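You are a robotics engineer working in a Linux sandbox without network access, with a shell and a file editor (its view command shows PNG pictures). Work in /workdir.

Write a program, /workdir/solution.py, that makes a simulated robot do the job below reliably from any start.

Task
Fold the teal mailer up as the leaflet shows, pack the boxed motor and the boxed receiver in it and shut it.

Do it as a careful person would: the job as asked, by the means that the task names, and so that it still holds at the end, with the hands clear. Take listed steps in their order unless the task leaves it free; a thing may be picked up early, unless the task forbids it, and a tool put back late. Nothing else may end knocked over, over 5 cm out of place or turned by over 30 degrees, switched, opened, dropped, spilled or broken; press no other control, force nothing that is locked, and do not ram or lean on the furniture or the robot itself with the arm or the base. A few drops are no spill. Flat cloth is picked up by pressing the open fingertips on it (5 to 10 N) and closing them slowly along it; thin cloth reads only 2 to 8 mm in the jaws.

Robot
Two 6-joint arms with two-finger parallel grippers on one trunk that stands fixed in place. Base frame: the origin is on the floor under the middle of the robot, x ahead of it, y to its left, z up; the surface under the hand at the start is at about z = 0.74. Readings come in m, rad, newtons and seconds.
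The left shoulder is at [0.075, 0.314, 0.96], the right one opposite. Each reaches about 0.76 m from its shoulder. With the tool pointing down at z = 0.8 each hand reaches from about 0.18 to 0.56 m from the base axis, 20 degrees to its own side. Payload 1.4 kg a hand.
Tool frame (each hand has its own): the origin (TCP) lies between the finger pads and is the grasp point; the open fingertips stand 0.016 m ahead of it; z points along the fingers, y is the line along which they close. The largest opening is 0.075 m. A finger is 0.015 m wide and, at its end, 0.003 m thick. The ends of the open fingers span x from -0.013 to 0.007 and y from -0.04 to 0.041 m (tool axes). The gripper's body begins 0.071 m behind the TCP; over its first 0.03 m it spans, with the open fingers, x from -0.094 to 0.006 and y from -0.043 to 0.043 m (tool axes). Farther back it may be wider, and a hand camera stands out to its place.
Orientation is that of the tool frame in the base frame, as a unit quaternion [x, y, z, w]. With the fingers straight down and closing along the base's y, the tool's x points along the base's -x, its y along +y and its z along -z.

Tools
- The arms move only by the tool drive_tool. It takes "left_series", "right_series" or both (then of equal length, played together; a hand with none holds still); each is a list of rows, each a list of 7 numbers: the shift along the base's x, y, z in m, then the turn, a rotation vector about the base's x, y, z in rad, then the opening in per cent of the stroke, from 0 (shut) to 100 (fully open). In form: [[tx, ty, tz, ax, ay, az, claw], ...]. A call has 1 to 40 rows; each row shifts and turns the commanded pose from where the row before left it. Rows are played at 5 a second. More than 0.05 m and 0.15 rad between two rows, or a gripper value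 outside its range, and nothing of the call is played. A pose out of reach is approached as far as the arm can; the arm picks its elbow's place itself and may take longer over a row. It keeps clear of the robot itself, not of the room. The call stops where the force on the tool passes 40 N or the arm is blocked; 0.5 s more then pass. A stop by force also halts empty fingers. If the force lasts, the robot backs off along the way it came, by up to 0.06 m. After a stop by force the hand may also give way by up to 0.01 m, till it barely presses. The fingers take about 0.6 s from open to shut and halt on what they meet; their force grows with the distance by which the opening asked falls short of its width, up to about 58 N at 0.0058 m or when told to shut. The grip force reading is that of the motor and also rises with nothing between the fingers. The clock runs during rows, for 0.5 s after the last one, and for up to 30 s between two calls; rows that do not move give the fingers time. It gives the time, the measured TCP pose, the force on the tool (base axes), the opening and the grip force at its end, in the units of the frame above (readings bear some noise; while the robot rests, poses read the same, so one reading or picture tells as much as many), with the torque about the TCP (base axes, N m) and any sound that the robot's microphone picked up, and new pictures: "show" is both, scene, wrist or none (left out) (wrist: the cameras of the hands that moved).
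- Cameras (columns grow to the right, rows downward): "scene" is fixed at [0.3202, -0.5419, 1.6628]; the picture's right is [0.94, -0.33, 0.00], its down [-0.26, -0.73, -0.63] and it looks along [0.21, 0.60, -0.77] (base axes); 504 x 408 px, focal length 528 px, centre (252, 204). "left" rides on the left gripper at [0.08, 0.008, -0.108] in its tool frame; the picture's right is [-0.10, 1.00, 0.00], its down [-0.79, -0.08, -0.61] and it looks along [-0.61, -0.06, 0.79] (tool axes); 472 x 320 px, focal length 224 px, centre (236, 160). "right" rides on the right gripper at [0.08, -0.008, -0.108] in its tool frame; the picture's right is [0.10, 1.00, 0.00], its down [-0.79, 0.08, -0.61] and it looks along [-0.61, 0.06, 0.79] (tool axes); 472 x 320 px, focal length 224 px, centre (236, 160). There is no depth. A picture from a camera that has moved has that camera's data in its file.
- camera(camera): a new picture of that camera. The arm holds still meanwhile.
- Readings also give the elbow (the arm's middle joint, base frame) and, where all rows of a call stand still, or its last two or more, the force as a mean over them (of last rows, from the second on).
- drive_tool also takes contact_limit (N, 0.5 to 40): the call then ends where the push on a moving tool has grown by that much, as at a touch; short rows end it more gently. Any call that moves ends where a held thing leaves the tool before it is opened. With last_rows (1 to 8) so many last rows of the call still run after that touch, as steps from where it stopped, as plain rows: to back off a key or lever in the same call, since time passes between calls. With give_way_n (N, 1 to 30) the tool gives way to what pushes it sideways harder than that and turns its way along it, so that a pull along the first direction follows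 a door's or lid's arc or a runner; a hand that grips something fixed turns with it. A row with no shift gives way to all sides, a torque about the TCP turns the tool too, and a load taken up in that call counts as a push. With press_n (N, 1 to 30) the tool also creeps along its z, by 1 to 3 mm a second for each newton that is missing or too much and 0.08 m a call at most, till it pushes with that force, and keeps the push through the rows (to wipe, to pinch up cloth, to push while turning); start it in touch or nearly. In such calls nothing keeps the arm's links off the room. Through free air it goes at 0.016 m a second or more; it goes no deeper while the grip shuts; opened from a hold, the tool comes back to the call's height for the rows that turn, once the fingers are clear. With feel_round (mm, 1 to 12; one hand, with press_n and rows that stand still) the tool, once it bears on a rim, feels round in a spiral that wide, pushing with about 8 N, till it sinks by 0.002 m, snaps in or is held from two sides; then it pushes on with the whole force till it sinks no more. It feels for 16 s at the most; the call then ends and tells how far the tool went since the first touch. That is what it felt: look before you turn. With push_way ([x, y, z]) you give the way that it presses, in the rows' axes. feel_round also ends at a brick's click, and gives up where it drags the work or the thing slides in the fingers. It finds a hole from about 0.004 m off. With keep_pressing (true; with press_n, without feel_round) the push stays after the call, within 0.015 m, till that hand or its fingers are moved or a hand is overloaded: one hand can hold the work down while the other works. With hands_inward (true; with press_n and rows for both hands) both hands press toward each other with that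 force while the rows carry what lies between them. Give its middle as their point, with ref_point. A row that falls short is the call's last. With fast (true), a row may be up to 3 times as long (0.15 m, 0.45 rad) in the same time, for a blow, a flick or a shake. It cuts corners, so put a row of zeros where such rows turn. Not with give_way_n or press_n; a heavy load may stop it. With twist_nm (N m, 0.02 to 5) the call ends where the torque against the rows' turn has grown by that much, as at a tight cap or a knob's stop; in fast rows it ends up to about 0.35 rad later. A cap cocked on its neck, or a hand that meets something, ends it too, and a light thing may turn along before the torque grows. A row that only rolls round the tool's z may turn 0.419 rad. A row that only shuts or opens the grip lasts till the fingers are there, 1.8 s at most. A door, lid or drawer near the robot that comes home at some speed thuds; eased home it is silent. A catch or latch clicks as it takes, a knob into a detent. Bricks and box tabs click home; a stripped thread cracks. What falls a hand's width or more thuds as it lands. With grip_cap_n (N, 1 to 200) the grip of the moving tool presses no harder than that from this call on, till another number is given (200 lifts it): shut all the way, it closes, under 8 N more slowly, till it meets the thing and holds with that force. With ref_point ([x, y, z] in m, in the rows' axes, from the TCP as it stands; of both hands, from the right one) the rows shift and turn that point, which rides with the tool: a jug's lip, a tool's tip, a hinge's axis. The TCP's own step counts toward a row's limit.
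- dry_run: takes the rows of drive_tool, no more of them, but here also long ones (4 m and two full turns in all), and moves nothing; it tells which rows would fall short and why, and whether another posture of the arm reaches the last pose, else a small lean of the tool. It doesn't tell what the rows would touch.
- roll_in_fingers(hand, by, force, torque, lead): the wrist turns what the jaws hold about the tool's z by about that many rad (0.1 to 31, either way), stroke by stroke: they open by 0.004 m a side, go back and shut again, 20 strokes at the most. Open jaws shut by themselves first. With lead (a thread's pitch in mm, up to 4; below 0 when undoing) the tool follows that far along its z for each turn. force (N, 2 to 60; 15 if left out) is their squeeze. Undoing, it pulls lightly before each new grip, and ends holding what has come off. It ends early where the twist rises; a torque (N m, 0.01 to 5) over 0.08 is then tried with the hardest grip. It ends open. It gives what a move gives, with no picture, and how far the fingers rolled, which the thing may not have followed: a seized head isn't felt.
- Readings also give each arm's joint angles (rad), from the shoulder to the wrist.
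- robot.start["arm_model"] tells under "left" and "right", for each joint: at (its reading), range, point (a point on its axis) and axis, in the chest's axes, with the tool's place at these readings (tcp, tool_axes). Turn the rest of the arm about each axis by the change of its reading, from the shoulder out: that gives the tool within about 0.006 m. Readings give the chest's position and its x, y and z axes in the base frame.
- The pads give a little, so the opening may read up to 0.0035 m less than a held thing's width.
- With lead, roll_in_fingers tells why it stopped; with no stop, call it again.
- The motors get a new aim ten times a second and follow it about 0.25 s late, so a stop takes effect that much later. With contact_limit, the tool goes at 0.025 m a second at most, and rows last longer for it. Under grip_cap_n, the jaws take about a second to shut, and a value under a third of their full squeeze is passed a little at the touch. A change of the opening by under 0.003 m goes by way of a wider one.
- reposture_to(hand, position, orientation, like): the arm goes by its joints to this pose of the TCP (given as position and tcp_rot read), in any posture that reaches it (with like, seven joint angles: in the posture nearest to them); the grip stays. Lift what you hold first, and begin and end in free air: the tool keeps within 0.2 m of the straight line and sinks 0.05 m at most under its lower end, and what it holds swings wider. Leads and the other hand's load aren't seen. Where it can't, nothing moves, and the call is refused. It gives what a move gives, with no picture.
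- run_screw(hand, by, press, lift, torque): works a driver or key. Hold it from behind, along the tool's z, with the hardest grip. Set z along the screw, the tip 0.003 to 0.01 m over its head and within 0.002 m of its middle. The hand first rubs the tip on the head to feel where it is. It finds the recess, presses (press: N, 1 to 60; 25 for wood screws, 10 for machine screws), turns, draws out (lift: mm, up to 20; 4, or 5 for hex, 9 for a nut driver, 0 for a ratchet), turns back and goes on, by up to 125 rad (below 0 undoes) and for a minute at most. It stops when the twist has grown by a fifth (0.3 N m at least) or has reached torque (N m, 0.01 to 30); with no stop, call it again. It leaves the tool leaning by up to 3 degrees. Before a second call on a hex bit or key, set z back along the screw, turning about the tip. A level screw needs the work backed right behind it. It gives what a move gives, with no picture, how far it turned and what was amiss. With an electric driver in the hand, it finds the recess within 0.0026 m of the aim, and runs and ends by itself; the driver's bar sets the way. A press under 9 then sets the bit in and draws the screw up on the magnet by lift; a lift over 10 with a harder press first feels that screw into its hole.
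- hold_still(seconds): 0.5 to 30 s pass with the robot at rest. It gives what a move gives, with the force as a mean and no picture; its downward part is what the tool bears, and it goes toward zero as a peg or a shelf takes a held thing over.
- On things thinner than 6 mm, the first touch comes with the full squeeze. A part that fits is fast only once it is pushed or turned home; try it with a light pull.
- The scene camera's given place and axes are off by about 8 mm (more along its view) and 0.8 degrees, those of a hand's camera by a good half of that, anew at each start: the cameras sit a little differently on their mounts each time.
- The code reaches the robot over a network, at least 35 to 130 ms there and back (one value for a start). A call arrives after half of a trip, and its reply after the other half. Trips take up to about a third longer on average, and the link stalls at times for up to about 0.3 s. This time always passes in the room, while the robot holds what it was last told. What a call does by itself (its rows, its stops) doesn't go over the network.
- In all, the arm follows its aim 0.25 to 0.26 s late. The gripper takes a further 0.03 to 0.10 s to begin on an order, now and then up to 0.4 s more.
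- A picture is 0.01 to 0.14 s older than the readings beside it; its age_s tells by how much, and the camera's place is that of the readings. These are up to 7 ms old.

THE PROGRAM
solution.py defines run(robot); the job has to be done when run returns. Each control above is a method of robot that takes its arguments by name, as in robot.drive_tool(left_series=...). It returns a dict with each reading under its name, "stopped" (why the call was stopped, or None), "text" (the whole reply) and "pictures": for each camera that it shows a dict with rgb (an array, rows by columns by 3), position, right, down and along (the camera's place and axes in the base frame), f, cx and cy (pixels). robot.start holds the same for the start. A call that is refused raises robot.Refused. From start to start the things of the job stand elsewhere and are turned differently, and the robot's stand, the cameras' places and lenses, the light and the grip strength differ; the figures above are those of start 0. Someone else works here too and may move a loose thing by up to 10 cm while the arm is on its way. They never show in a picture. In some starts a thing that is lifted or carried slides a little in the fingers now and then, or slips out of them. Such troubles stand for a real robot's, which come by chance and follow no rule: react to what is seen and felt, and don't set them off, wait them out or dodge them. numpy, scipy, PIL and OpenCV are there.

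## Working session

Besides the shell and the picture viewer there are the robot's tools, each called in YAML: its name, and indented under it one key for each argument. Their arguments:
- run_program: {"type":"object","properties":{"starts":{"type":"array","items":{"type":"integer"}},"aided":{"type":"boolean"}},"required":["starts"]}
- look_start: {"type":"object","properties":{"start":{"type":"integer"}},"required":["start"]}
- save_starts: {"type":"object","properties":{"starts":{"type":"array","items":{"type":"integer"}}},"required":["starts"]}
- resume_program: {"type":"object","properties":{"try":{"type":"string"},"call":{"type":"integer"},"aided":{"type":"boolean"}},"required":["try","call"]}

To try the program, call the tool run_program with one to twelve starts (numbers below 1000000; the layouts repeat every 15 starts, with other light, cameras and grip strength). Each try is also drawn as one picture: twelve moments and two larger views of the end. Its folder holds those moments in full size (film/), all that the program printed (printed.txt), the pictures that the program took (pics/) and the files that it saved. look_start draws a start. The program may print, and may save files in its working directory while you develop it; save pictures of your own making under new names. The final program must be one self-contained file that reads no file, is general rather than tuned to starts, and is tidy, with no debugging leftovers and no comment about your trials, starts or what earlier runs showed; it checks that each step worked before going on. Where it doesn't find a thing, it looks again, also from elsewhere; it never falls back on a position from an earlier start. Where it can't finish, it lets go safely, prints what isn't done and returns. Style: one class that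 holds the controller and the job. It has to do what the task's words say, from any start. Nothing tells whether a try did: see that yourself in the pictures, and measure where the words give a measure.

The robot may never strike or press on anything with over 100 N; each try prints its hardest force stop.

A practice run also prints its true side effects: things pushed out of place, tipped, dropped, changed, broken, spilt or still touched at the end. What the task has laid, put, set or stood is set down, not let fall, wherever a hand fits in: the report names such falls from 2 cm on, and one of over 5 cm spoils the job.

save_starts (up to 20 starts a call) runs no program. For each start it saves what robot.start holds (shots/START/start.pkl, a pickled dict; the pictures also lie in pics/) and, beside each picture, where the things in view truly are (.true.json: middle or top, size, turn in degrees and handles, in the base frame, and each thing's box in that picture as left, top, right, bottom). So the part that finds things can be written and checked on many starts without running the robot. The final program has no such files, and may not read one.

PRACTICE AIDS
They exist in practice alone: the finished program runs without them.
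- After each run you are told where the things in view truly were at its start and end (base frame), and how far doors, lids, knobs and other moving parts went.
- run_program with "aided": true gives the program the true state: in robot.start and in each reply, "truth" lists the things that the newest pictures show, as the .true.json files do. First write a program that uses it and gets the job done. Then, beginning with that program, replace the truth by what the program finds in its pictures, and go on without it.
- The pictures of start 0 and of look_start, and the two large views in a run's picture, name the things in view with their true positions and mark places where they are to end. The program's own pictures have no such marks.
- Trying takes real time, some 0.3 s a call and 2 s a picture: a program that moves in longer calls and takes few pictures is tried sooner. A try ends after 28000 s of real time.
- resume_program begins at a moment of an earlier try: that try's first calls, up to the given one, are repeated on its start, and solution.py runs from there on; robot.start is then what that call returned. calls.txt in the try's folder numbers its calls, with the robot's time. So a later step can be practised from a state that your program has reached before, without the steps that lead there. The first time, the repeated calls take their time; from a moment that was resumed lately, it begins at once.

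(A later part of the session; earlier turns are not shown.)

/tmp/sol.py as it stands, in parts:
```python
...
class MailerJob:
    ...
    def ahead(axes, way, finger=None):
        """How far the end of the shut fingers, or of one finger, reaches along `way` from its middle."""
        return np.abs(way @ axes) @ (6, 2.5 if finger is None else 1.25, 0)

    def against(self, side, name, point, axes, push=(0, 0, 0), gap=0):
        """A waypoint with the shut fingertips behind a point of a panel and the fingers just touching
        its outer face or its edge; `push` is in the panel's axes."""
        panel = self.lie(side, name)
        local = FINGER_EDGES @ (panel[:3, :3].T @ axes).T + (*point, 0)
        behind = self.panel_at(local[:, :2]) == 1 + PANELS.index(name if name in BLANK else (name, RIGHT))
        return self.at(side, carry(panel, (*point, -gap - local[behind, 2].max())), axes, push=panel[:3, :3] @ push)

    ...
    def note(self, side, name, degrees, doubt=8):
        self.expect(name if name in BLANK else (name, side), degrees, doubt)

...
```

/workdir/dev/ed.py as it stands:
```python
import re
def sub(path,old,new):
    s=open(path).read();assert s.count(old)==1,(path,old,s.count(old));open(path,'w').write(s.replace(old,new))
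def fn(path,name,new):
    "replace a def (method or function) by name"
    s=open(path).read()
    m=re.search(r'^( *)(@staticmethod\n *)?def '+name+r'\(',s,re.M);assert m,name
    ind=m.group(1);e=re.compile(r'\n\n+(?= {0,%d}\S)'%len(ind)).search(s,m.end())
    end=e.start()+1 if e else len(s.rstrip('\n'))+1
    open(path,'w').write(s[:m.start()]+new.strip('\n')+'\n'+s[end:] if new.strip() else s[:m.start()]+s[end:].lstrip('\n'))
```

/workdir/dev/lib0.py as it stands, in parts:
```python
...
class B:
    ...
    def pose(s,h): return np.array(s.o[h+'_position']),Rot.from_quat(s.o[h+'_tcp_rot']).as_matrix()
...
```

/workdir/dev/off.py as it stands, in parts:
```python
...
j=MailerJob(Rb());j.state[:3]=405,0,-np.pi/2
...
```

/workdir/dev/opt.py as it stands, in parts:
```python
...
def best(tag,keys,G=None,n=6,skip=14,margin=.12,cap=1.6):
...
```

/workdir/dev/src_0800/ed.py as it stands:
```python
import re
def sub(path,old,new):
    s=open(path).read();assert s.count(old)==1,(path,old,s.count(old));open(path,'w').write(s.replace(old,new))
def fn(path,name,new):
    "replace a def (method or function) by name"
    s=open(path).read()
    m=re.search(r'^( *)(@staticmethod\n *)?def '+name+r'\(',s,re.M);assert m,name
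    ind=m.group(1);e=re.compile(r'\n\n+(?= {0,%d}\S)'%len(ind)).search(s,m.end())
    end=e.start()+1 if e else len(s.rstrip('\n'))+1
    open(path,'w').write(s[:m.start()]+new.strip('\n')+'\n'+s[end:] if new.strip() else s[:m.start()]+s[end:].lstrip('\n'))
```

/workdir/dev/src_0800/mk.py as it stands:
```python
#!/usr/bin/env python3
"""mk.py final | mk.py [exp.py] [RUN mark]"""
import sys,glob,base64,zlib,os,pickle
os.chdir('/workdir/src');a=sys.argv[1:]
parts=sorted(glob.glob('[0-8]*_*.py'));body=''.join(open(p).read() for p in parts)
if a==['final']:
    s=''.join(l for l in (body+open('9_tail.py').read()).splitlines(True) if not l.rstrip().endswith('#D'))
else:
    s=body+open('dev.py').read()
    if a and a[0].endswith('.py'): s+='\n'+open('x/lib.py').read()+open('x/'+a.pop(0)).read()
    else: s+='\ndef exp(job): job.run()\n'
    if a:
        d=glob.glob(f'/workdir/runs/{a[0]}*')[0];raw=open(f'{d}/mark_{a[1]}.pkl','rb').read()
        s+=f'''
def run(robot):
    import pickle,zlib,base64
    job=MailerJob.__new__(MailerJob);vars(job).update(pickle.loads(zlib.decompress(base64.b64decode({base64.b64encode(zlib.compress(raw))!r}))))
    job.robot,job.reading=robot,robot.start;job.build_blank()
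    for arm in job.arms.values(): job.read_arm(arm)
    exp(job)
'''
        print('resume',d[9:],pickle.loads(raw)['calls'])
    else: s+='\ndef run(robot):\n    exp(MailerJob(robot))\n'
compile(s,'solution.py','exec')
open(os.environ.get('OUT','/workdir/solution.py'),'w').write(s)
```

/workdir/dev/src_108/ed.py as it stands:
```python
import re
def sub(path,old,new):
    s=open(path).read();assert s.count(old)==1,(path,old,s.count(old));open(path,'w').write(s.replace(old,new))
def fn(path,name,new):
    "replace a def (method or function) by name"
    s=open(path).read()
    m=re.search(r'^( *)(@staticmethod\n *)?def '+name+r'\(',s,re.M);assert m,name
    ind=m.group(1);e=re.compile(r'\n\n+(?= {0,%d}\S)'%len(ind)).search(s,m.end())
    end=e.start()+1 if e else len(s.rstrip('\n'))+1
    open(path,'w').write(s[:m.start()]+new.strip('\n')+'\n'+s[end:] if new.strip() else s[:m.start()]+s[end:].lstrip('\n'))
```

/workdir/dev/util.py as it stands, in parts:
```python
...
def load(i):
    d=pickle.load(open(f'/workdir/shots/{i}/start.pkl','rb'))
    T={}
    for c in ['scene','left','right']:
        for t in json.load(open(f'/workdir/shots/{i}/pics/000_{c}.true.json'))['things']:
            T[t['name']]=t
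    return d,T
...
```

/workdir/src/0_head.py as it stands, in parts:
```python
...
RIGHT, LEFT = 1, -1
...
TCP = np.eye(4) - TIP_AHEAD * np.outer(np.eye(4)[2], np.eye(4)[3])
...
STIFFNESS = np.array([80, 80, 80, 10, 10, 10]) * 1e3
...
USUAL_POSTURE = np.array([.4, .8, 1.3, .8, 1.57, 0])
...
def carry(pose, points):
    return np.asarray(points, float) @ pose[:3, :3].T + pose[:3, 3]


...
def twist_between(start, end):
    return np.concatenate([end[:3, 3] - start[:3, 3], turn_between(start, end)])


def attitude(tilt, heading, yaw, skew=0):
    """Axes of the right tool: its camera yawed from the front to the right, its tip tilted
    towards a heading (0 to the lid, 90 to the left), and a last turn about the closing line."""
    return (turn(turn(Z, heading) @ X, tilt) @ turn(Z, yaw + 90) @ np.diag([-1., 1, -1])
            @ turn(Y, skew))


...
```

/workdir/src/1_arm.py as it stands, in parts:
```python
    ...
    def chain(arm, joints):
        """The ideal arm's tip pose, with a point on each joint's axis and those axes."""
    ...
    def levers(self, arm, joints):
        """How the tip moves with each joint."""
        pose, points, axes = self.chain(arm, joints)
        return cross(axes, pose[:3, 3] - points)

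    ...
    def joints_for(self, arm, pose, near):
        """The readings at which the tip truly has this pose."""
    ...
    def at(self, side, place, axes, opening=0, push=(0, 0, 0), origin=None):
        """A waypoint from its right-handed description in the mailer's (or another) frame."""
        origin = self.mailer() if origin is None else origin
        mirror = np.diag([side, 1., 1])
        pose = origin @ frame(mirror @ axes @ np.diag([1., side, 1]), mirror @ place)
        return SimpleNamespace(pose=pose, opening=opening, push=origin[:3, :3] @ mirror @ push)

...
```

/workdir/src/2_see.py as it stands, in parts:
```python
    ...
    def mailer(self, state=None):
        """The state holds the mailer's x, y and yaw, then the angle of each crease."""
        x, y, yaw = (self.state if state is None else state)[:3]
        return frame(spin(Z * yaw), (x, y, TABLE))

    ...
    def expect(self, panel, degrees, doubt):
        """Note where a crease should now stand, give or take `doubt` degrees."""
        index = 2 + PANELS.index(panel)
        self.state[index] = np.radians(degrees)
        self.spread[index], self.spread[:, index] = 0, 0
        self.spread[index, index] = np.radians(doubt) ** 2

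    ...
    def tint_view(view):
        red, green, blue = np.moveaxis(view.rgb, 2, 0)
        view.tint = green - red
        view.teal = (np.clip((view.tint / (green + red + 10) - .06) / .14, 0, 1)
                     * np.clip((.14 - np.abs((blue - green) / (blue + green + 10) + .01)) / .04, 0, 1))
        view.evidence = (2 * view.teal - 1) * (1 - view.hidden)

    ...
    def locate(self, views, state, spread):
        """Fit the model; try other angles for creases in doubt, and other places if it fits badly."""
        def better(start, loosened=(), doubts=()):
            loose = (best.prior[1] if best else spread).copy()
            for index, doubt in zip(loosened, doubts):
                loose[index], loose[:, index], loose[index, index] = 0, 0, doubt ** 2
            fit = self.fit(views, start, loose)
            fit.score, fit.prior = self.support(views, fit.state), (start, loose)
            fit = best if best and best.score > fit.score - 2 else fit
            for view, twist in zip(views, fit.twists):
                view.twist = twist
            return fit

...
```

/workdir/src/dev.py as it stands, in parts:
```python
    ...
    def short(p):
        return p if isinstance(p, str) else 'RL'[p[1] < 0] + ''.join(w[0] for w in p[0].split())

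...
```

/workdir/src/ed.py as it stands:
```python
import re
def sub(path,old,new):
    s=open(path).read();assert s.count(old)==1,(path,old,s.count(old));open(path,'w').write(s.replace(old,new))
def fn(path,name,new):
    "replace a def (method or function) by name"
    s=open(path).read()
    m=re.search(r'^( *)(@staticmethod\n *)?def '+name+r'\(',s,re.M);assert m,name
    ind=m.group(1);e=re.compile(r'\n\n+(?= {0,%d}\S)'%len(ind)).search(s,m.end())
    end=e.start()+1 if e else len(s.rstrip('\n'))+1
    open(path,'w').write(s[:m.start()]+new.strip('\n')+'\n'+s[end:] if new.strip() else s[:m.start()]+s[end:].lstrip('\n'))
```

```bash
cd /workdir; cat dev/off.py; ls shots shots/3 2>/dev/null | head -30; ls runs | tail -30; ls runs/108_start53
```

```text
"offline job: from off import *  -> j, G"
import pickle,runpy,numpy as np,os,subprocess
subprocess.run('OUT=/tmp/t/s.py /workdir/src/mk.py',shell=True)
G=runpy.run_path('/tmp/t/s.py');globals().update({k:v for k,v in G.items() if not k.startswith('__')})
class Rb: start=pickle.load(open('/workdir/shots/3/start.pkl','rb'))
j=MailerJob(Rb());j.state[:3]=405,0,-np.pi/2
np.set_printoptions(precision=2,suppress=True,linewidth=200)
def box(**k):
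    for n,v in dict(front=79,back=79,lid=-18).items(): j.expect(n,v,1)
    for s in HANDS:
        for n in ('front ear','back ear','wing','outer','top','inner'): j.note(s,n,90)
    for n,v in k.items(): j.expect(n,v,1)
def probe(side,p):
    arm=j.arms[side]
    try: q=j.joints_for(arm,p.pose,USUAL_POSTURE)
    except Failed: return 'UNREACH '+str(MailerJob.unreach[3:])
    arm.width=p.opening;h,l=j.body(arm,q)
    return f'{q} minx {h[:,0].min():.0f} r {np.hypot(*h[:,:2].T).min():.0f}/{np.hypot(*l[:,:2].T).min()-36:.0f} z {h[:,2].min()-740:.0f}/{l[:,2].min()-776:.0f}'
shots:
0
1
10
11
12
13
14
2
3
4
5
6
7
8
9

shots/3:
pics
start.pkl
103_start11
104_start11
105_start11
106_start30
106_start31
106_start32
106_start33
106_start36
106_start37
106_start38
106_start40
106_start41
106_start42
106_start43
106_start44
107_start31
107_start36
107_start42
108_start45
108_start46
108_start47
108_start48
108_start49
108_start51
108_start52
108_start53
108_start54
108_start56
108_start57
108_start58
calls.txt
film.png
log.txt
look_132.pkl
look_139.pkl
look_149.pkl
look_163.pkl
look_178.pkl
look_189.pkl
look_200.pkl
look_207.pkl
look_213.pkl
look_224.pkl
look_239.pkl
look_250.pkl
look_256.pkl
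look_270.pkl
look_274.pkl
look_288.pkl
look_292.pkl
look_303.pkl
look_308.pkl
look_314.pkl
look_335.pkl
look_347.pkl
look_352.pkl
look_368.pkl
look_381.pkl
look_390.pkl
look_402.pkl
look_411.pkl
look_423.pkl
look_427.pkl
look_436.pkl
look_443.pkl
look_447.pkl
look_456.pkl
look_465.pkl
look_472.pkl
look_476.pkl
look_494.pkl
look_507.pkl
look_520.pkl
look_523.pkl
look_554.pkl
look_557.pkl
look_593.pkl
look_606.pkl
mark_back.pkl
mark_cleared.pkl
mark_left.pkl
mark_right.pkl
mark_s1.pkl
mark_s2.pkl
mark_s3.pkl
mark_s4.pkl
mark_s5.pkl
mark_s6.pkl
mark_s7.pkl
mark_wings.pkl
printed.txt
room.png
solution.py
v132_r.jpg
v139_r.jpg
v149_r.jpg
v163_l.jpg
v163_r.jpg
v178_l.jpg
v178_r.jpg
v189_l.jpg
v189_r.jpg
v200_r.jpg
v207_r.jpg
v213_l.jpg
v213_r.jpg
v224_l.jpg
v239_l.jpg
v239_r.jpg
v250_l.jpg
v256_l.jpg
v256_r.jpg
v270_l.jpg
v270_r.jpg
v274_l.jpg
v274_r.jpg
v288_l.jpg
v288_r.jpg
v292_l.jpg
v292_r.jpg
v303_l.jpg
v303_r.jpg
v308_r.jpg
v314_r.jpg
v335_r.jpg
v347_l.jpg
v347_r.jpg
v352_l.jpg
v368_l.jpg
v381_l.jpg
v381_r.jpg
v390_r.jpg
v402_l.jpg
v402_r.jpg
v411_l.jpg
v423_l.jpg
v423_r.jpg
v427_r.jpg
v436_r.jpg
v443_l.jpg
v443_r.jpg
v447_l.jpg
v456_l.jpg
v465_l.jpg
v472_l.jpg
v472_r.jpg
v476_l.jpg
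v494_l.jpg
v494_r.jpg
v507_l.jpg
v507_r.jpg
v520_l.jpg
v520_r.jpg
v523_r.jpg
v554_l.jpg
v554_r.jpg
v557_r.jpg
v593_l.jpg
v593_r.jpg
v606_l.jpg
v606_r.jpg
```

```bash
cd /workdir; dev/L 108 53 495 600 210
```

```text
495 LEAN [-1] 6.20
497 tuck pinched 2.10 [0.412, -0.01, 0.742] -90.0 front=79.6 back=80.4 lid=27.8 tuck=43.7 Rw=92.6 Rt=87.6 Lw=90.6 Lo=89.4 Lt=87.3 Li=91.9
499 tuck most [0.43, -0.01, 0.778] -90.0 front=79.6 back=80.4 lid=71.9 tuck=60.0 Rt=87.6 Lw=90.6 Lo=89.4 Lt=87.3 Li=92.0
507 LOOK [1, -1] 0.76/382 [397.3 17.1] -89.1 d [-13.3 15.2] front=80 back=82 lid=36(38) tuck=38(36) Rw=92(93) Ro=90(89) Rt=87~5(88) Ri=92~5(92) Lw=92(91) Lo=92(89) Lt=86~4(87) Li=92~5(92)
507 TRY fold the tuck flap 1 margin -11.9
508 LEAN [-1] 16.91
509 LEAN [-1] 10.98
510 tuck pinched 2.10 [0.399, 0.006, 0.743] -92.0 front=79.7 back=80.3 lid=47.7 tuck=25.5 Rw=92.6 Rt=87.5 Lw=90.6 Lo=89.4 Lt=87.2 Li=92.0
512 tuck most [0.424, 0.005, 0.781] -93.0 front=87.1 back=80.3 lid=82.0 tuck=57.4 Rt=87.5 Lw=90.5 Lo=89.4 Lt=87.2 Li=92.1
514 LEAN [-1] 4.88
516 LEAN [-1] 2.06
520 LOOK [1, -1] 0.67/340 [397.5 23.5] -91.5 d [0.2 6.4] front=87 back=82 lid=37(40) tuck=37(31) Rw=92(93) Ro=90(89) Rt=87~5(88) Ri=92~5(92) Lw=92(90) Lo=92(89) Lt=86~4(87) Li=92~5(92)
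520 TRY fold the tuck flap 2 margin -13.5
520 MARK s7 t=1146
523 LOOK [1] 0.62/139 [393.6 23.5] -90.5 d [-3.9 0.] front=87(87) back=82(80) lid=38(41) tuck=37 Rw=92(93) Ro=89 Rt=87~5(88) Ri=92~5(92) Lw=92(90) Lo=92(89) Lt=86~4(87) Li=92~5(92)
527 steer 1 [-2.3 1.7 2.6] [0. 0. 0.] [0.392, 0.012, 0.741] -91.0 front=87.2 back=80.2 lid=66.2 tuck=37.9 Rw=92.6 Rt=87.4 Lw=90.5 Lo=89.4 Lt=87.2 Li=92.1
529 steer 1 [-3.5 2.5 3.5] [-1.6 1.2 1.8] [0.393, 0.012, 0.741] -91.0 front=87.2 back=80.2 lid=75.8 tuck=39.9 Rw=92.6 Rt=87.4 Ri=91.8 Lw=90.5 Lo=89.4 Lt=87.2 Li=92.1
531 steer 1 [-2.2 0.5 3.8] [-4.1 3. 4.3] [0.393, 0.012, 0.741] -91.0 front=87.2 back=80.2 lid=79.4 tuck=40.3 Rw=92.6 Rt=87.4 Ri=91.8 Lw=90.5 Lo=89.4 Lt=87.2 Li=92.1
533 steer 1 [-1.6 -0.2 1.8] [-5.6 3.3 6.9] [0.393, 0.012, 0.741] -91.0 front=87.2 back=80.2 lid=78.3 tuck=40.3 Rw=92.5 Rt=87.4 Ri=91.8 Lw=90.5 Lo=89.4 Lt=87.2 Li=92.1
535 steer 1 [-4.7 3.2 5.9] [0. 0. 0.] [0.39, 0.011, 0.741] -89.0 front=87.2 back=80.2 lid=81.3 tuck=40.3 Rw=92.5 Rt=87.4 Ri=91.8 Lw=90.5 Lo=89.4 Lt=87.2 Li=92.1
535 steer -1 [0.4 5.4 8.] [0. 0. 0.] 
537 steer 1 [-4.2 0.9 2.8] [-3.3 2.2 4.1] [0.39, 0.012, 0.741] -88.0 front=87.2 back=80.2 lid=87.4 tuck=40.3 Rw=92.5 Rt=87.4 Ri=91.8 Lw=90.5 Lo=89.4 Lt=87.2 Li=92.1
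537 steer -1 [1. 5.2 3.8] [0.3 3.8 5.6] 
539 steer 1 [-0.7 -3.6 -3.9] [-6.3 2.8 6.1] [0.397, 0.013, 0.743] -90.0 front=87.2 back=80.2 lid=91.3 tuck=38.0 Rw=92.5 Rt=87.4 Ri=91.8 Lw=90.5 Lo=89.4 Lt=87.1 Li=92.1
539 steer -1 [0.5 0.3 0.4] [1. 7.5 8.3] 
541 steer 1 [3. -6.8 -12.7] [-6.8 0.3 3.3] [0.398, 0.016, 0.742] -90.0 front=87.2 back=80.2 lid=93.9 tuck=26.0 Rw=92.5 Rt=87.4 Ri=91.8 Lw=90.5 Lo=89.4 Lt=87.1 Li=92.1
541 TROUBLE shut the lid a hand is held up 
554 LOOK [1, -1] 0.79/395 [393.3 24.1] -86.5 d [-0.3 0.6] front=87 back=81 lid=56(56) tuck=35 Rw=92~8(92) Ro=90(89) Rt=96~4(87) Ri=92~5(92) Lw=92~8(90) Lo=96(89) Lt=86~8(87) Li=92~8(92)
554 TRY shut the lid 0 margin -29.4
557 LOOK [1] 0.86/153 [392.9 24.2] -86.1 d [-0.4 0.1] front=87(87) back=80(80) lid=57(56) tuck=35 Rw=92~8(92) Ro=90 Rt=96~4(87) Ri=92~5(92) Lw=92~8(90) Lo=96(89) Lt=86~8(87) Li=92~8(92)
561 steer 1 [-2.5 5.6 5.8] [0. 0. 0.] [0.393, 0.015, 0.741] -88.0 front=87.1 back=80.3 lid=70.5 tuck=42.2 Rw=92.5 Rt=87.4 Ri=91.9 Lw=90.5 Lo=89.4 Lt=87.1 Li=92.1
563 steer 1 [-1.5 1.4 1.2] [-1.7 3.9 4.1] [0.394, 0.015, 0.741] -87.0 front=87.1 back=80.3 lid=78.0 tuck=42.0 Rw=92.5 Rt=87.4 Ri=91.9 Lw=90.5 Lo=89.4 Lt=87.1 Li=92.1
565 steer 1 [-0.5 -1.3 0.5] [-2.7 4.9 4.9] [0.395, 0.015, 0.741] -87.0 front=87.1 back=80.3 lid=81.6 tuck=41.8 Rw=92.5 Rt=87.4 Ri=91.9 Lw=90.5 Lo=89.4 Lt=87.1 Li=92.1
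567 steer 1 [-0.9 -1.8 0.3] [-3.1 3.9 5.3] [0.395, 0.015, 0.741] -87.0 front=87.1 back=80.3 lid=81.6 tuck=41.8 Rw=92.5 Rt=87.4 Ri=91.9 Lw=90.5 Lo=89.4 Lt=87.1 Li=92.1
569 steer 1 [-2.2 -0.1 3.8] [0. 0. 0.] [0.394, 0.015, 0.741] -86.0 front=87.1 back=80.3 lid=83.9 tuck=41.6 Rw=92.5 Rt=87.4 Ri=91.9 Lw=90.5 Lo=89.4 Lt=87.1 Li=92.1
569 steer -1 [-1.3 -0.1 2.6] [0. 0. 0.] 
571 steer 1 [-2.8 1. 1.4] [-1.6 -0. 2.7] [0.393, 0.014, 0.742] -84.0 front=87.1 back=80.3 lid=87.3 tuck=41.6 Rw=92.5 Rt=87.4 Ri=91.9 Lw=90.5 Lo=89.4 Lt=87.1 Li=92.1
571 steer -1 [0.5 2.3 2.5] [-0.9 -0. 1.8] 
573 steer 1 [-0.4 -1. -3.6] [-3.5 0.6 3.6] [0.395, 0.016, 0.742] -83.0 front=87.1 back=80.3 lid=92.5 tuck=32.5 Rw=92.5 Rt=87.4 Ri=91.9 Lw=90.5 Lo=89.4 Lt=87.1 Li=92.2
573 steer -1 [2.8 0.4 1.6] [-0.5 1.5 3.6] 
575 steer 1 [-0.4 -3.5 -13.] [-3.8 -0.1 1.1] [0.395, 0.016, 0.741] -83.0 front=86.9 back=80.2 lid=94.4 tuck=24.0 Rw=92.5 Rt=87.4 Ri=91.9 Lw=90.5 Lo=89.4 Lt=87.1 Li=92.2
575 steer -1 [2.5 -0.1 1.8] [1.4 1.8 4.7] 
577 steer 1 [-0.4 -12.7 -9.5] [0. 0. 0.] [0.395, 0.016, 0.742] -84.0 front=86.7 back=80.2 lid=94.8 tuck=21.7 Rw=92.5 Rt=87.4 Ri=91.9 Lw=90.5 Lo=89.4 Lt=87.1 Li=92.2
579 steer 1 [-1.2 -6.6 -2.6] [-0. -5. 0.] [0.393, 0.016, 0.752] -84.0 front=85.9 back=80.4 lid=95.7 tuck=15.3 Rw=92.5 Ro=89.4 Rt=87.4 Ri=91.9 Lw=90.5 Lt=87.1 Li=92.2
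581 steer 1 [-6.6 0.1 4.7] [-0.5 -5. 0.] [0.39, 0.015, 0.741] -84.0 front=84.8 back=83.9 lid=91.6 tuck=22.4 Rw=92.5 Ro=89.4 Rt=87.3 Ri=92.0 Lw=90.5 Lt=87.0 Li=92.2
583 steer 1 [-4.8 0.3 0.2] [-5.2 -4.7 0.] [0.39, 0.015, 0.741] -84.0 front=84.8 back=83.8 lid=92.0 tuck=20.8 Rw=92.5 Ro=89.4 Rt=87.3 Ri=92.0 Lw=90.4 Lt=87.0 Li=92.2
585 steer 1 [-4.8 0.1 -3.2] [-5.3 -4.6 0.] [0.39, 0.015, 0.741] -84.0 front=84.8 back=83.8 lid=92.0 tuck=20.7 Rw=92.5 Ro=89.4 Rt=87.3 Ri=92.0 Lw=90.4 Lt=87.0 Li=92.2
588 let go [0.392, 0.02, 0.741] -84.0 front=84.9 back=83.8 lid=77.3 tuck=34.7 Rw=92.5 Ro=89.4 Rt=87.2 Ri=92.0 Lw=90.4 Lt=87.0
593 LOOK [1, -1] 0.80/375 [390.9 28.5] -82.6 d [-2. 4.3] front=87 back=82 lid=61(58) tuck=32 Rw=92~8(92) Ro=90(89) Rt=96~4(87) Ri=92~5(92) Lw=92~8(90) Lo=96(89) Lt=86~8(87) Li=92~8(92)
593 TRY shut the lid 1 margin -23.8
593 TROUBLE shut the lid the left hand cannot reach its place ('UNREACH', 'left', array([-149., -36., 117.]), array([0.63, -0.11, 3.13, -1.03, 1.63, -1.16]), 0)
594 LEAN [1] 21.47
```

```bash
cd /workdir; dev/L 108 53 468 496 210; for s in 45 51 52 54 57; do echo "== $s"; grep -h -B1 "tuck pinched\|tuck most\|TRY fold the tuck" runs/108_start$s/log.txt | sed 's/  */ /g; s/\[ /[/g; s/ \]/]/g; s/ [RL][fb]e=[^ ]*//g; s/ [RL][oti]=[^ ]*//g' | cut -c1-160; done
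```

```text
472 LOOK [1, -1] 0.66/368 [408.5 1.3] -88.0 d [-0.6 1.4] front=79 back=82 lid=-20 tuck=-3 Rw=92(93) Ro=90(89) Rt=87~4(89) Ri=92~5(91) Lw=92(91) Lo=92(89) Lt=86~4(88) Li=92~4(92)
472 TRY fold the left wing in 0 margin 5.9
472 MARK wings t=969
476 LOOK [-1] 0.29/114 [526.5 -10.5] -133.5 d [118. -11.8] front=79~3(80) back=81(80) lid=-20 tuck=-4 Rw=93(93) Ro=89(89) Rt=87~4(88) Ri=92~5(91) Lw=92 Lo=92(89) Lt=86~4(88) Li=92~4(92)
479 tuck pinched 3.40 [0.411, -0.009, 0.742] -90.0 front=79.8 back=80.3 lid=-17.7 tuck=27.4 Rw=92.7 Ro=89.3 Rt=88.2 Ri=91.1 Lw=90.7
486 tuck most [0.411, -0.009, 0.745] -89.0 back=80.3 lid=1.8 tuck=82.8 Rw=92.7 Rt=87.7 Lw=90.7 Lo=89.4 Lt=87.4 Li=91.9
494 LOOK [1, -1] 0.71/359 [410.5 1.9] -88.8 d [2. 0.6] front=79 back=82 lid=22(24) tuck=47(43) Rw=92(93) Ro=90(89) Rt=87~4(88) Ri=92~5(92) Lw=92(91) Lo=92(89) Lt=86~4(87) Li=92~4(92)
494 TRY fold the tuck flap 0 margin -2.7
495 LEAN [-1] 6.20
== 45
417 LOOK [-1] 0.66/198 [430.1 -5.2] -91.1 d [0.5 -2.5] front=79(81) back=83(81) lid=-23 Rw=92(91) Lw=92
420 tuck pinched 3.70 [0.432, -0.001, 0.741] -91.0 front=80.9 back=80.8 lid=-25.9 tuck=32.8 Rw=90.6 Lw=92.1
427 tuck most [0.431, 0.0, 0.742] -91.0 back=80.8 lid=-22.6 tuck=100.3 Rw=90.6 Lw=92.1
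435 LOOK [1, -1] 0.74/342 [412.8 0.6] -90.3 d [-17.3 5.8] front=80 back=83 lid=-4(-2) tuck=61(59) Rw=91(91) Lw=92(92)
435 TRY fold the tuck flap 0 margin 11.3
== 51
431 l [48.7 110.8 157.8] e [0.7 0.1 3.7] F [-1. 0.9 -1.7] w17 stopped in row 11 (left hand): the held thing left the tool; the commanded pose is now the measure
433 tuck pinched 4.30 [0.423, -0.012, 0.741] -91.0 front=79.8 back=79.8 lid=-23.3 tuck=30.7 Rw=94.0 Lw=90.7
440 tuck most [0.423, -0.012, 0.741] -91.0 back=79.8 lid=-17.9 tuck=96.6 Rw=94.0 Lw=90.7
448 LOOK [1, -1] 0.63/309 [410.3 4.2] -88.9 d [-14.3 3.8] front=79 back=81 lid=2(3) tuck=59(57) Rw=95(94) Lw=91(91)
448 TRY fold the tuck flap 0 margin 9.1
== 52
405 l [48.8 113.1 157.4] e [0.8 0.8 3.6] F [-0.6 0.4 -1.7] w17 stopped in row 11 (left hand): the held thing left the tool; the commanded pose is now the measur
407 tuck pinched 5.30 [0.418, 0.01, 0.741] -88.0 front=80.0 back=79.1 lid=-25.3 tuck=31.3 Rw=92.8 Lw=90.5
414 tuck most [0.417, 0.009, 0.741] -88.0 back=79.2 lid=-19.1 tuck=98.3 Rw=92.8 Lw=90.5
422 LOOK [1, -1] 0.75/313 [404.4 4.2] -89.2 d [-18.8 4.] front=79 back=80 tuck=58(58) Rw=94(93) Lw=90(90)
422 TRY fold the tuck flap 0 margin 8.3
== 54
442 l [48.5 112.1 154.4] e [0.5 0.6 0.8] F [-0.4 0.3 -0.8] w16 stopped in row 11 (left hand): the held thing left the tool; the commanded pose is now the measur
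444 tuck pinched 3.60 [0.43, 0.003, 0.742] -89.0 front=79.4 back=79.3 lid=-22.6 tuck=31.6 Rw=90.4 Lw=89.1
451 tuck most [0.428, 0.004, 0.742] -90.0 back=79.4 lid=-15.1 tuck=95.5 Rw=90.4 Lw=89.0
--
463 LOOK [1, -1, 0] 0.63/406 [424.1 -0.5] -89.8 d [-2. 2.2] front=93~6 back=78 lid=13 tuck=56(56) Rw=91(90) Lw=89(89)
463 TRY fold the tuck flap 0 margin 6.4
== 57
462 LOOK [-1] 0.15/81 [535.7 -120.2] -73.7 d [114.9 -124.] front=82~3(82) back=84(82) lid=-22(-18) Rw=87(87) Lw=87
465 tuck pinched 5.90 [0.424, 0.005, 0.741] -87.0 front=82.4 back=81.8 lid=-20.8 tuck=22.3 Rw=87.1 Lw=86.3
472 tuck most [0.422, 0.004, 0.742] -87.0 back=81.9 lid=-20.6 tuck=97.0 Rw=87.1 Lw=86.3
480 LOOK [1, -1] 0.68/301 [418.3 4.3] -86.8 d [-2.5 0.5] front=82 back=84 lid=3(5) tuck=59(57) Rw=87(87) Lw=87(86)
480 TRY fold the tuck flap 0 margin 9.1
```

```bash
cd /workdir; mkdir -p /tmp/t; cat dev/v.py | head -30; python3 - <<E
import cv2,numpy as np
a=[cv2.imread(f) for f in ['runs/108_start53/v476_l.jpg','runs/108_start57/v462_l.jpg','runs/108_start45/v417_l.jpg','runs/108_start53/v472_l.jpg']]
cv2.imwrite('pics/a.png',cv2.resize(np.vstack([np.hstack(a[:2]),np.hstack(a[2:])]),None,fx=.65,fy=.65))
E
```

```text
#!/usr/bin/env python3
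# v.py RUN scale cols glob[:crop]...  (looks in the run folder and its pics)
import sys,glob
from PIL import Image,ImageDraw
d=sorted(glob.glob('/workdir/runs/'+sys.argv[1]+'*'))[0];sc=float(sys.argv[2]);c=int(sys.argv[3]);ims=[]
for n in sys.argv[4:]:
    n,*crop=n.split(':')
    for f in sorted(glob.glob(f'{d}/{n}*.jpg')) or sorted(glob.glob(f'{d}/pics/{n}*.png')) or sorted(glob.glob(f'{d}/{n}*.png')):
        im=Image.open(f).convert('RGB');k=2 if f.endswith('jpg') else 1
        if crop: im=im.crop([int(v)*k for v in crop[0].split(',')])
        s=sc*472/im.width;im=im.resize((int(im.width*s),int(im.height*s)),Image.LANCZOS)
        ImageDraw.Draw(im).text((3,3),f.split('/')[-1][:-4],fill=(255,0,255));ims.append(im)
W=max(i.width for i in ims);rows=[ims[i:i+c] for i in range(0,len(ims),c)]
M=Image.new('RGB',(W*c,sum(max(i.height for i in r) for r in rows)));y=0
for r in rows:
    for k,i in enumerate(r): M.paste(i,(k*W,y))
    y+=max(i.height for i in r)
M.save('/workdir/pics/a.png')
```

View /workdir/pics/a.png

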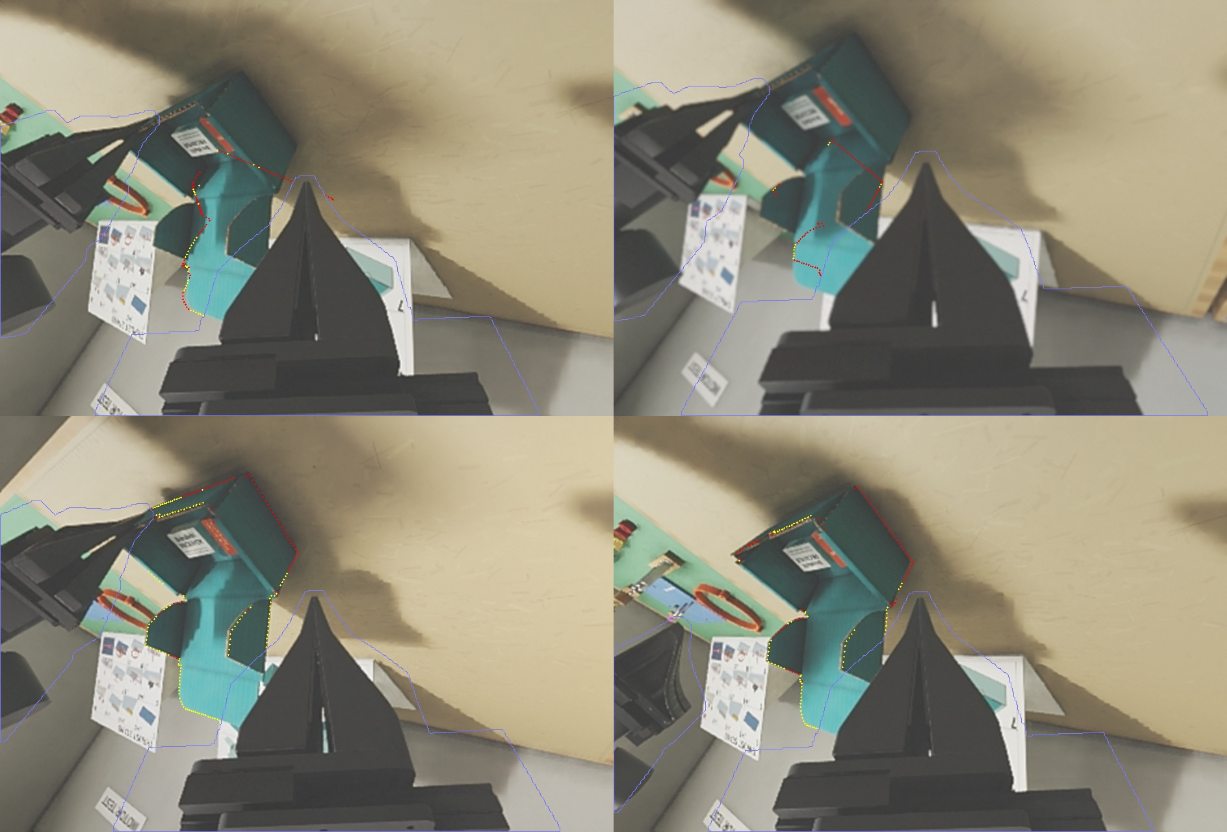

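```bash
cd /workdir; cat dev/lk.py; nproc; ls runs/108_start*/look_*.pkl | wc -l; ls runs/10[67]_start*/look_*.pkl 2>/dev/null| wc -l; grep -h LOOK runs/108_start*/log.txt | awk '{for(i=1;i<=NF;i++) if ($i ~ /^[01]\.[0-9][0-9]\//) {split($i,a,"/"); print int(a[1]*20)/20}}' | sort -n | uniq -c
```

```text
#!/usr/bin/env python3
"""evaluate truth-free look on saved looks: lk.py [glob]"""
import sys,os,glob,pickle,time,numpy as np,runpy
from types import SimpleNamespace
os.environ['OUT']='/tmp/lk_sol.py';os.system('/workdir/src/mk.py >/dev/null')
G=runpy.run_path('/tmp/lk_sol.py');MJ=G['MailerJob'];P=G['PANELS']
j=MJ.__new__(MJ);j.build_blank();MJ.log=lambda s,*a:None
def load(f):
    vs,state,spread,true=pickle.load(open(f,'rb'));views=[]
    for v in vs:
        v=SimpleNamespace(**v);v.rgb=v.rgb.astype(np.float32)
        if hasattr(MJ,'tint_view'): MJ.tint_view(v)
        else:
            red,green,blue=np.moveaxis(v.rgb,2,0)
            v.teal=(np.clip(((green-red)/(green+red+10)-.06)/.14,0,1)*np.clip((.14-np.abs((blue-green)/(blue+green+10)+.01))/.04,0,1));v.tint=green-red
        views.append(v)
    return views,state,spread,true
if __name__=='__main__':
  for f in sorted(sum((glob.glob(f'/workdir/runs/{g}.pkl') for g in sys.argv[1:]),[])):
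    views,state,spread,true=load(f);t=time.time()
    fit=j.locate(views,state,spread) if hasattr(j,'locate') else j.fit(views,state,spread)
    t=time.time()-t;a=np.degrees(fit.state[2:]);p=np.degrees(state[2:]);sd=np.degrees(np.sqrt(np.diag(fit.spread)[2:]))
    bad=[f'{j.short(k)} {p[P.index(k)]:.0f}>{a[P.index(k)]:.0f}~{sd[P.index(k)]:.0f}({v:.0f}){fit.found[P.index(k)]:.0f}/{fit.sought[P.index(k)]:.0f}' for k,v in true.items() if abs(a[P.index(k)]-v)>4]
    if bad or fit.share<.7 or os.environ.get('A'): print(f[14:17],f[-7:-4],len(views),'%.2f/%d'%(fit.share,fit.sought.sum()),(fit.state[:2]-state[:2]).round(),'%.1fs'%t,*bad)
2
362
187
      4 0.1
      1 0.15
      2 0.2
      2 0.25
      1 0.35
      2 0.4
      3 0.45
      9 0.5
     20 0.55
     22 0.6
     35 0.65
     36 0.7
     42 0.75
     53 0.8
     68 0.85
     27 0.9
     35 0.95
```

```bash
cd /workdir; python3 - <<E
import pickle,numpy as np,cv2
for f in ['108_start53/look_476','108_start57/look_462','108_start45/look_417']:
    vs,st,sp,true=pickle.load(open('runs/'+f+'.pkl','rb'))
    im=cv2.blur(vs[0]['rgb'].astype(np.float32),(5,5))
    print(f,np.percentile(im.reshape(-1,3),[.2,1,5],axis=0).round().tolist())
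    for n,(x,y) in dict(outer=(265,130),outer2=(250,100),wing=(250,235),grip=(290,330),rail=(330,385),shadow=(310,130),shadow2=(275,100),mat=(500,100),lit=(215,290),inner=(165,150)).items():
        p=im[int(y/1.3),int(x/1.3)];print('  ',n,p.round(),round((p[1]-p[0])/(p[0]+p[1]+10),2),end='')
    print()
E
```

```text
108_start53/look_476 [[41.0, 42.0, 41.0], [42.0, 43.0, 42.0], [43.0, 47.0, 46.0]]
   outer [42. 54. 52.] 0.11   outer2 [42. 50. 48.] 0.08   wing [44. 64. 59.] 0.17   grip [47. 46. 45.] -0.0   rail [43. 43. 42.] 0.0   shadow [84. 75. 57.] -0.05   shadow2 [63. 58. 49.] -0.04   mat [179. 165. 128.] -0.04   lit [ 92. 175. 173.] 0.3   inner [42. 53. 50.] 0.1
108_start57/look_462 [[42.0, 42.0, 42.0], [43.0, 43.0, 42.0], [44.0, 47.0, 46.0]]
   outer [45. 60. 56.] 0.13   outer2 [45. 60. 56.] 0.13   wing [58. 78. 73.] 0.14   grip [50. 49. 47.] -0.01   rail [44. 43. 43.] -0.0   shadow [80. 74. 58.] -0.04   shadow2 [44. 53. 51.] 0.09   mat [168. 154. 117.] -0.04   lit [ 91. 170. 171.] 0.29   inner [49. 76. 76.] 0.21
108_start45/look_417 [[41.0, 41.0, 41.0], [43.0, 43.0, 43.0], [46.0, 48.0, 47.0]]
   outer [46. 61. 57.] 0.13   outer2 [46. 59. 55.] 0.11   wing [46. 69. 64.] 0.18   grip [54. 53. 51.] -0.01   rail [42. 42. 42.] 0.0   shadow [85. 77. 61.] -0.05   shadow2 [47. 49. 47.] 0.01   mat [202. 186. 148.] -0.04   lit [ 86. 177. 178.] 0.33   inner [45. 62. 58.] 0.15
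```

```bash
cd /workdir/dev; cat > lk2.py <<'E'
#!/usr/bin/env python3
"""lk2.py TAG step : run locate on saved looks, store results; lk2.py cmp A B"""
import sys,pickle,glob,time,numpy as np,os
os.environ['OMP_NUM_THREADS']=os.environ['OPENBLAS_NUM_THREADS']='1'
def one(f):
    views,state,spread,true=load(f);t=time.time()
    for v in views: v.twist=np.zeros(6)
    fit=j.locate(views,state,spread);a=np.degrees(fit.state[2:])
    return f,(fit.share,fit.sought.sum(),fit.state[:3]-state[:3],{j.short(k):a[P.index(k)]-v for k,v in true.items()},time.time()-t)
if sys.argv[1]=='cmp':
    A,B=[pickle.load(open(f'/tmp/t/lk_{n}.pkl','rb')) for n in sys.argv[2:4]]
    ks=[k for k in A if k in B]
    for R in A,B:
        e=np.array([v for k in ks for v in R[k][3].values()]);s=np.array([R[k][0] for k in ks])
        print(len(ks),'share %.3f'%s.mean(),'<.55',(s<.55).sum(),'<.62',(s<.62).sum(),'err med %.2f'%np.median(abs(e)),'>4',(abs(e)>4).sum(),'>8',(abs(e)>8).sum(),'t %.2f'%np.mean([R[k][4] for k in ks]))
    for k in ks:
        f=lambda r:'%.2f/%d %s %s'%(r[0],r[1],(r[2]*(1,1,57)).round(),' '.join(f'{n}{v:+.0f}' for n,v in r[3].items() if abs(v)>8))
        if B[k][0]<.55 or A[k][0]<.55 or B[k][0]<A[k][0]-.08 or any(abs(v)>8 and abs(A[k][3][n])<6 for n,v in B[k][3].items()): print(k[14:17],k[23:25],k[-7:-4],f(A[k])[:70],' | ',f(B[k])[:70])
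else:
    from lk import *
    from multiprocessing import Pool
    import cv2;cv2.setNumThreads(1)
    fs=sorted(glob.glob('/workdir/runs/%s/look_*.pkl'%os.environ.get('R','108_*')))[::int(sys.argv[2])]
    pickle.dump(dict(Pool(2).map(one,fs,4)),open(f'/tmp/t/lk_{sys.argv[1]}.pkl','wb'))
E
chmod +x lk2.py; time ./lk2.py a 2; cd ../src; python3 - <<E
from ed import *
sub('2_see.py','''        view.tint = green - red
        view.teal = (np.clip((view.tint / (green + red + 10) - .06) / .14, 0, 1)
''','''        view.tint, haze = green - red, .8 * min(np.percentile(green + red, .5), 100)
        view.teal = (np.clip((view.tint / (np.maximum(green + red - haze, 0) + 16) - .08) / .16, 0, 1)
''')
E
cd ../dev; time ./lk2.py b 2; ./lk2.py cmp a b
```

```text
181 share 0.763 <.55 10 <.62 25 err med 0.74 >4 241 >8 58 t 1.11
181 share 0.837 <.55 5 <.62 9 err med 0.78 >4 242 >8 63 t 0.98
108 48 422 0.25/356 [ 66. -46.  27.] front-15 Ro+31 Rt+50 Ri-13  |  0.34/376 [33.  6.  5.] front+45 Rbe+21 Ro+31 Rt+53 Ri-10 Lo+14
108 48 440 0.51/329 [-1.  1.  0.] Rt+55 Ri-8 Lo+19  |  0.48/364 [-2. -0.  0.] Rt+55 Ri-9 Lo+45
108 51 238 0.52/329 [ 1. -5. -1.]   |  0.76/329 [ 1. -5. -2.] 
108 53 520 0.67/340 [ 0.  6. -2.]   |  0.59/337 [ 3.  7. -3.] 
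108 54 264 0.50/309 [ 0. -5. -1.]   |  0.63/313 [ 0. -4. -1.] 
108 56 221 0.43/339 [-3.  1.  2.]   |  0.59/338 [-2.  2.  2.] 
108 56 239 0.43/336 [ 0. -3. -2.]   |  0.66/334 [ 0. -3. -2.] 
108 57 397 0.79/521 [ 1. -1. -0.] Rfe+10  |  0.90/543 [ 0. -1.  0.] Rfe+10 Rbe-11
108 57 442 0.49/125 [-1. -1. -0.] Rfe+10  |  0.66/125 [-0. -2.  0.] Rfe+10
108 58 428 0.13/252 [ 69. -39.  78.] front+66 lid+9 Rt+32 Ri-61 Lfe+18 Lbe+9 Lo+2  |  0.22/369 [ 15. -19.  11.] back-11 Rfe-92 Rbe+59 Ro+64 Rt+32 Ri-61 Lfe+
108 58 436 0.22/347 [-13. -53.  49.] front+61 Rt+72 Ri-64 Lfe+18 Lbe+9 Lo+28  |  0.23/345 [-13. -53.  49.] front+61 Rt+72 Ri-63 Lfe+18 Lbe+9 Lo+28
108 58 446 0.10/383 [-7. -2. 27.] back+48 Rfe-9 Ro+34 Rt+31 Ri-61 Lbe+9 Lo+22  |  0.15/436 [-14.  -5.  18.] back+54 Rfe+17 Ro+18 Rt+31 Ri-61 Lbe+9 Lo+23
real	1m42.051s
user	3m21.055s
sys	0m0.442s

real	1m31.715s
user	2m57.777s
sys	0m0.236s
```

```bash
cd /workdir/src; python3 - <<E
from ed import *
sub('2_see.py','fit = best if best and best.score > fit.score - 2 else fit','fit = best if best and (best.score > fit.score - 2 or best.share > fit.share + .15) else fit')
E
cd ../dev; time ./lk2.py c 1; python3 - <<E
import pickle,numpy as np
R=pickle.load(open('/tmp/t/lk_c.pkl','rb'))
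for k,r in R.items():
    b={n:v for n,v in r[3].items() if abs(v)>6 and not (n[-1]=='e' and abs(v)<13) and not (n[-1] in 'ti' and len(n)==2 and abs(v)<13)}
    if (b or r[0]<.6) and not (k[23:25]=='48' and int(k[-7:-4])>320 or k[23:25]=='58' and int(k[-7:-4])>400): print(k[23:25],k[-7:-4],'%.2f/%d'%r[:2],(r[2]*(1,1,57)).round(),' '.join(f'{n}{v:+.0f}' for n,v in b.items()))
E
```

```text
45 474 0.79/303 [-11.  -7.   1.] lid-9
48 275 0.88/198 [-3.  5. -1.] Lo+8
48 281 0.85/189 [-1. -0.  0.] Lo+8
51 247 0.85/235 [-2.  5. -2.] Lo+7
51 253 0.90/246 [1. 0. 0.] Lo+7
51 274 0.91/74 [ 3. -4.  0.] Lo+6
53 520 0.59/337 [ 3.  7. -3.] 
53 557 0.89/170 [-0.  0.  0.] Lo+6
53 593 0.84/374 [-2.  4.  3.] Lo+7
53 606 0.85/371 [0. 0. 0.] Lo+7
56 221 0.59/338 [-2.  2.  2.] 
56 292 0.56/224 [-0. -0. -0.] 
56 308 0.91/64 [ 5.  2. -1.] front-25
56 362 0.57/309 [-17. -15.  -2.] 
56 375 0.81/585 [ 0. -2.  0.] Rbe-15
56 378 0.56/345 [-0.  0.  0.] Rbe-15
56 382 0.83/581 [-1. -1.  0.] Rbe-14
56 388 0.65/263 [-3.  1.  0.] Rbe-14
56 391 0.51/377 [ 1. -0.  0.] Rbe-14
57 529 0.80/200 [-2. -1.  4.] Li-95
58 380 0.90/250 [-3.  5. -2.] Lo+7
58 386 0.91/250 [ 1. -2. -0.] Lo+8
real	2m51.444s
user	5m21.932s
sys	0m0.335s
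```

```bash
cd /workdir/dev; cat > /tmp/t/lag.py <<'E'
import sys;sys.path.insert(0,'/workdir/dev')
from off import *
def lag(side,p):
    arm=j.arms[side];q=j.joints_for(arm,p.pose,USUAL_POSTURE)
    a=j.chain(arm,q)[0]@TCP;b=j.chain(arm,q+j.levers(arm,q)@p.push/STIFFNESS)[0]@TCP
    t=twist_between(a,b);return np.linalg.norm(t[:3]).round(1),np.linalg.norm(t[3:]).round(3)
for x in (380,420):
    j.state[0]=x
    print('back',lag(LEFT,j.at(LEFT,(80,20,30),attitude(-1.5,90,0,-50),push=-16*Z)))
    print('hold1',lag(LEFT,j.at(LEFT,(10,20,3),attitude(35,70,10),push=-16*Z)))
    print('hold2',lag(LEFT,j.at(LEFT,(-30,15,3),attitude(48,0,90),push=-18*Z)))
    print('hold3',lag(LEFT,j.at(LEFT,(30,25,3),attitude(35,75,45),push=-18*Z)))
    print('stroke',lag(RIGHT,j.at(RIGHT,(80,2,13),attitude(-4,90,0,-32),push=-19*Z)))
j.state[0]=405
for back in (40,43,46):
  for y in (72,78):
    j.expect('back',back,1);j.note(LEFT,'back ear',1)
    p=j.against(LEFT,'back ear',(109,y),attitude(55,102,-5,-21),gap=5)
    print(back,y,carry(np.linalg.inv(j.mailer()),p.pose[:3,3]),j.ahead(attitude(55,102,-5,-21),Z))
E
python3 /tmp/t/lag.py; grep -h "LOOK \[-1\].*back=4" ../runs/108_start*/log.txt | cut -c1-100 | awk 'NR%3==1' | head -12; sed -n '224,227p;412,415p' ../runs/108_start53/calls.txt | cut -c1-200
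```

```text
back (np.float64(97.7), np.float64(0.339))
hold1 (np.float64(87.3), np.float64(0.273))
hold2 (np.float64(99.7), np.float64(0.317))
hold3 (np.float64(91.6), np.float64(0.284))
stroke (np.float64(85.8), np.float64(0.277))
back (np.float64(107.3), np.float64(0.36))
hold1 (np.float64(91.5), np.float64(0.275))
hold2 (np.float64(110.7), np.float64(0.339))
hold3 (np.float64(96.4), np.float64(0.287))
stroke (np.float64(94.3), np.float64(0.297))
40 72 [-109.46   82.34   -0.81] 2.06662661520956
40 78 [-109.43   86.01    4.14] 2.06662661520956
43 72 [-109.45   82.17    1.43] 2.06662661520956
43 78 [-109.42   85.14    7.04] 2.06662661520956
46 72 [-109.45   81.83    3.68] 2.06662661520956
46 78 [-109.4    84.08    9.84] 2.06662661520956
187 LOOK [-1] 0.82/276 [412.4   3.9] -88.2 d [0.3 0.1] front=90(89) back=41(41) lid=12 Rfe=97~4(96) 
221 LOOK [-1] 0.86/259 [410.5   4.6] -90.5 d [-0.8 -0.2] front=90(89) back=40(41) lid=11 Rfe=95~4(94
224 LOOK [-1] 0.82/266 [387.8   5. ] -87.1 d [0.4 1.1] front=89(88) back=40(40) lid=12 Rfe=97~3(94) 
201 LOOK [-1] 0.79/199 [414.6   2.4] -88.2 d [ 0.6 -0.1] front=89(89) back=40(41) lid=12 Rfe=92~6(94
224 417.1 s camera
225 420.2 s drive_tool
226 422.3 s drive_tool
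227 423.6 s drive_tool
412 830.0 s drive_tool
413 832.2 s drive_tool
414 833.8 s drive_tool
415 835.2 s drive_tool
```

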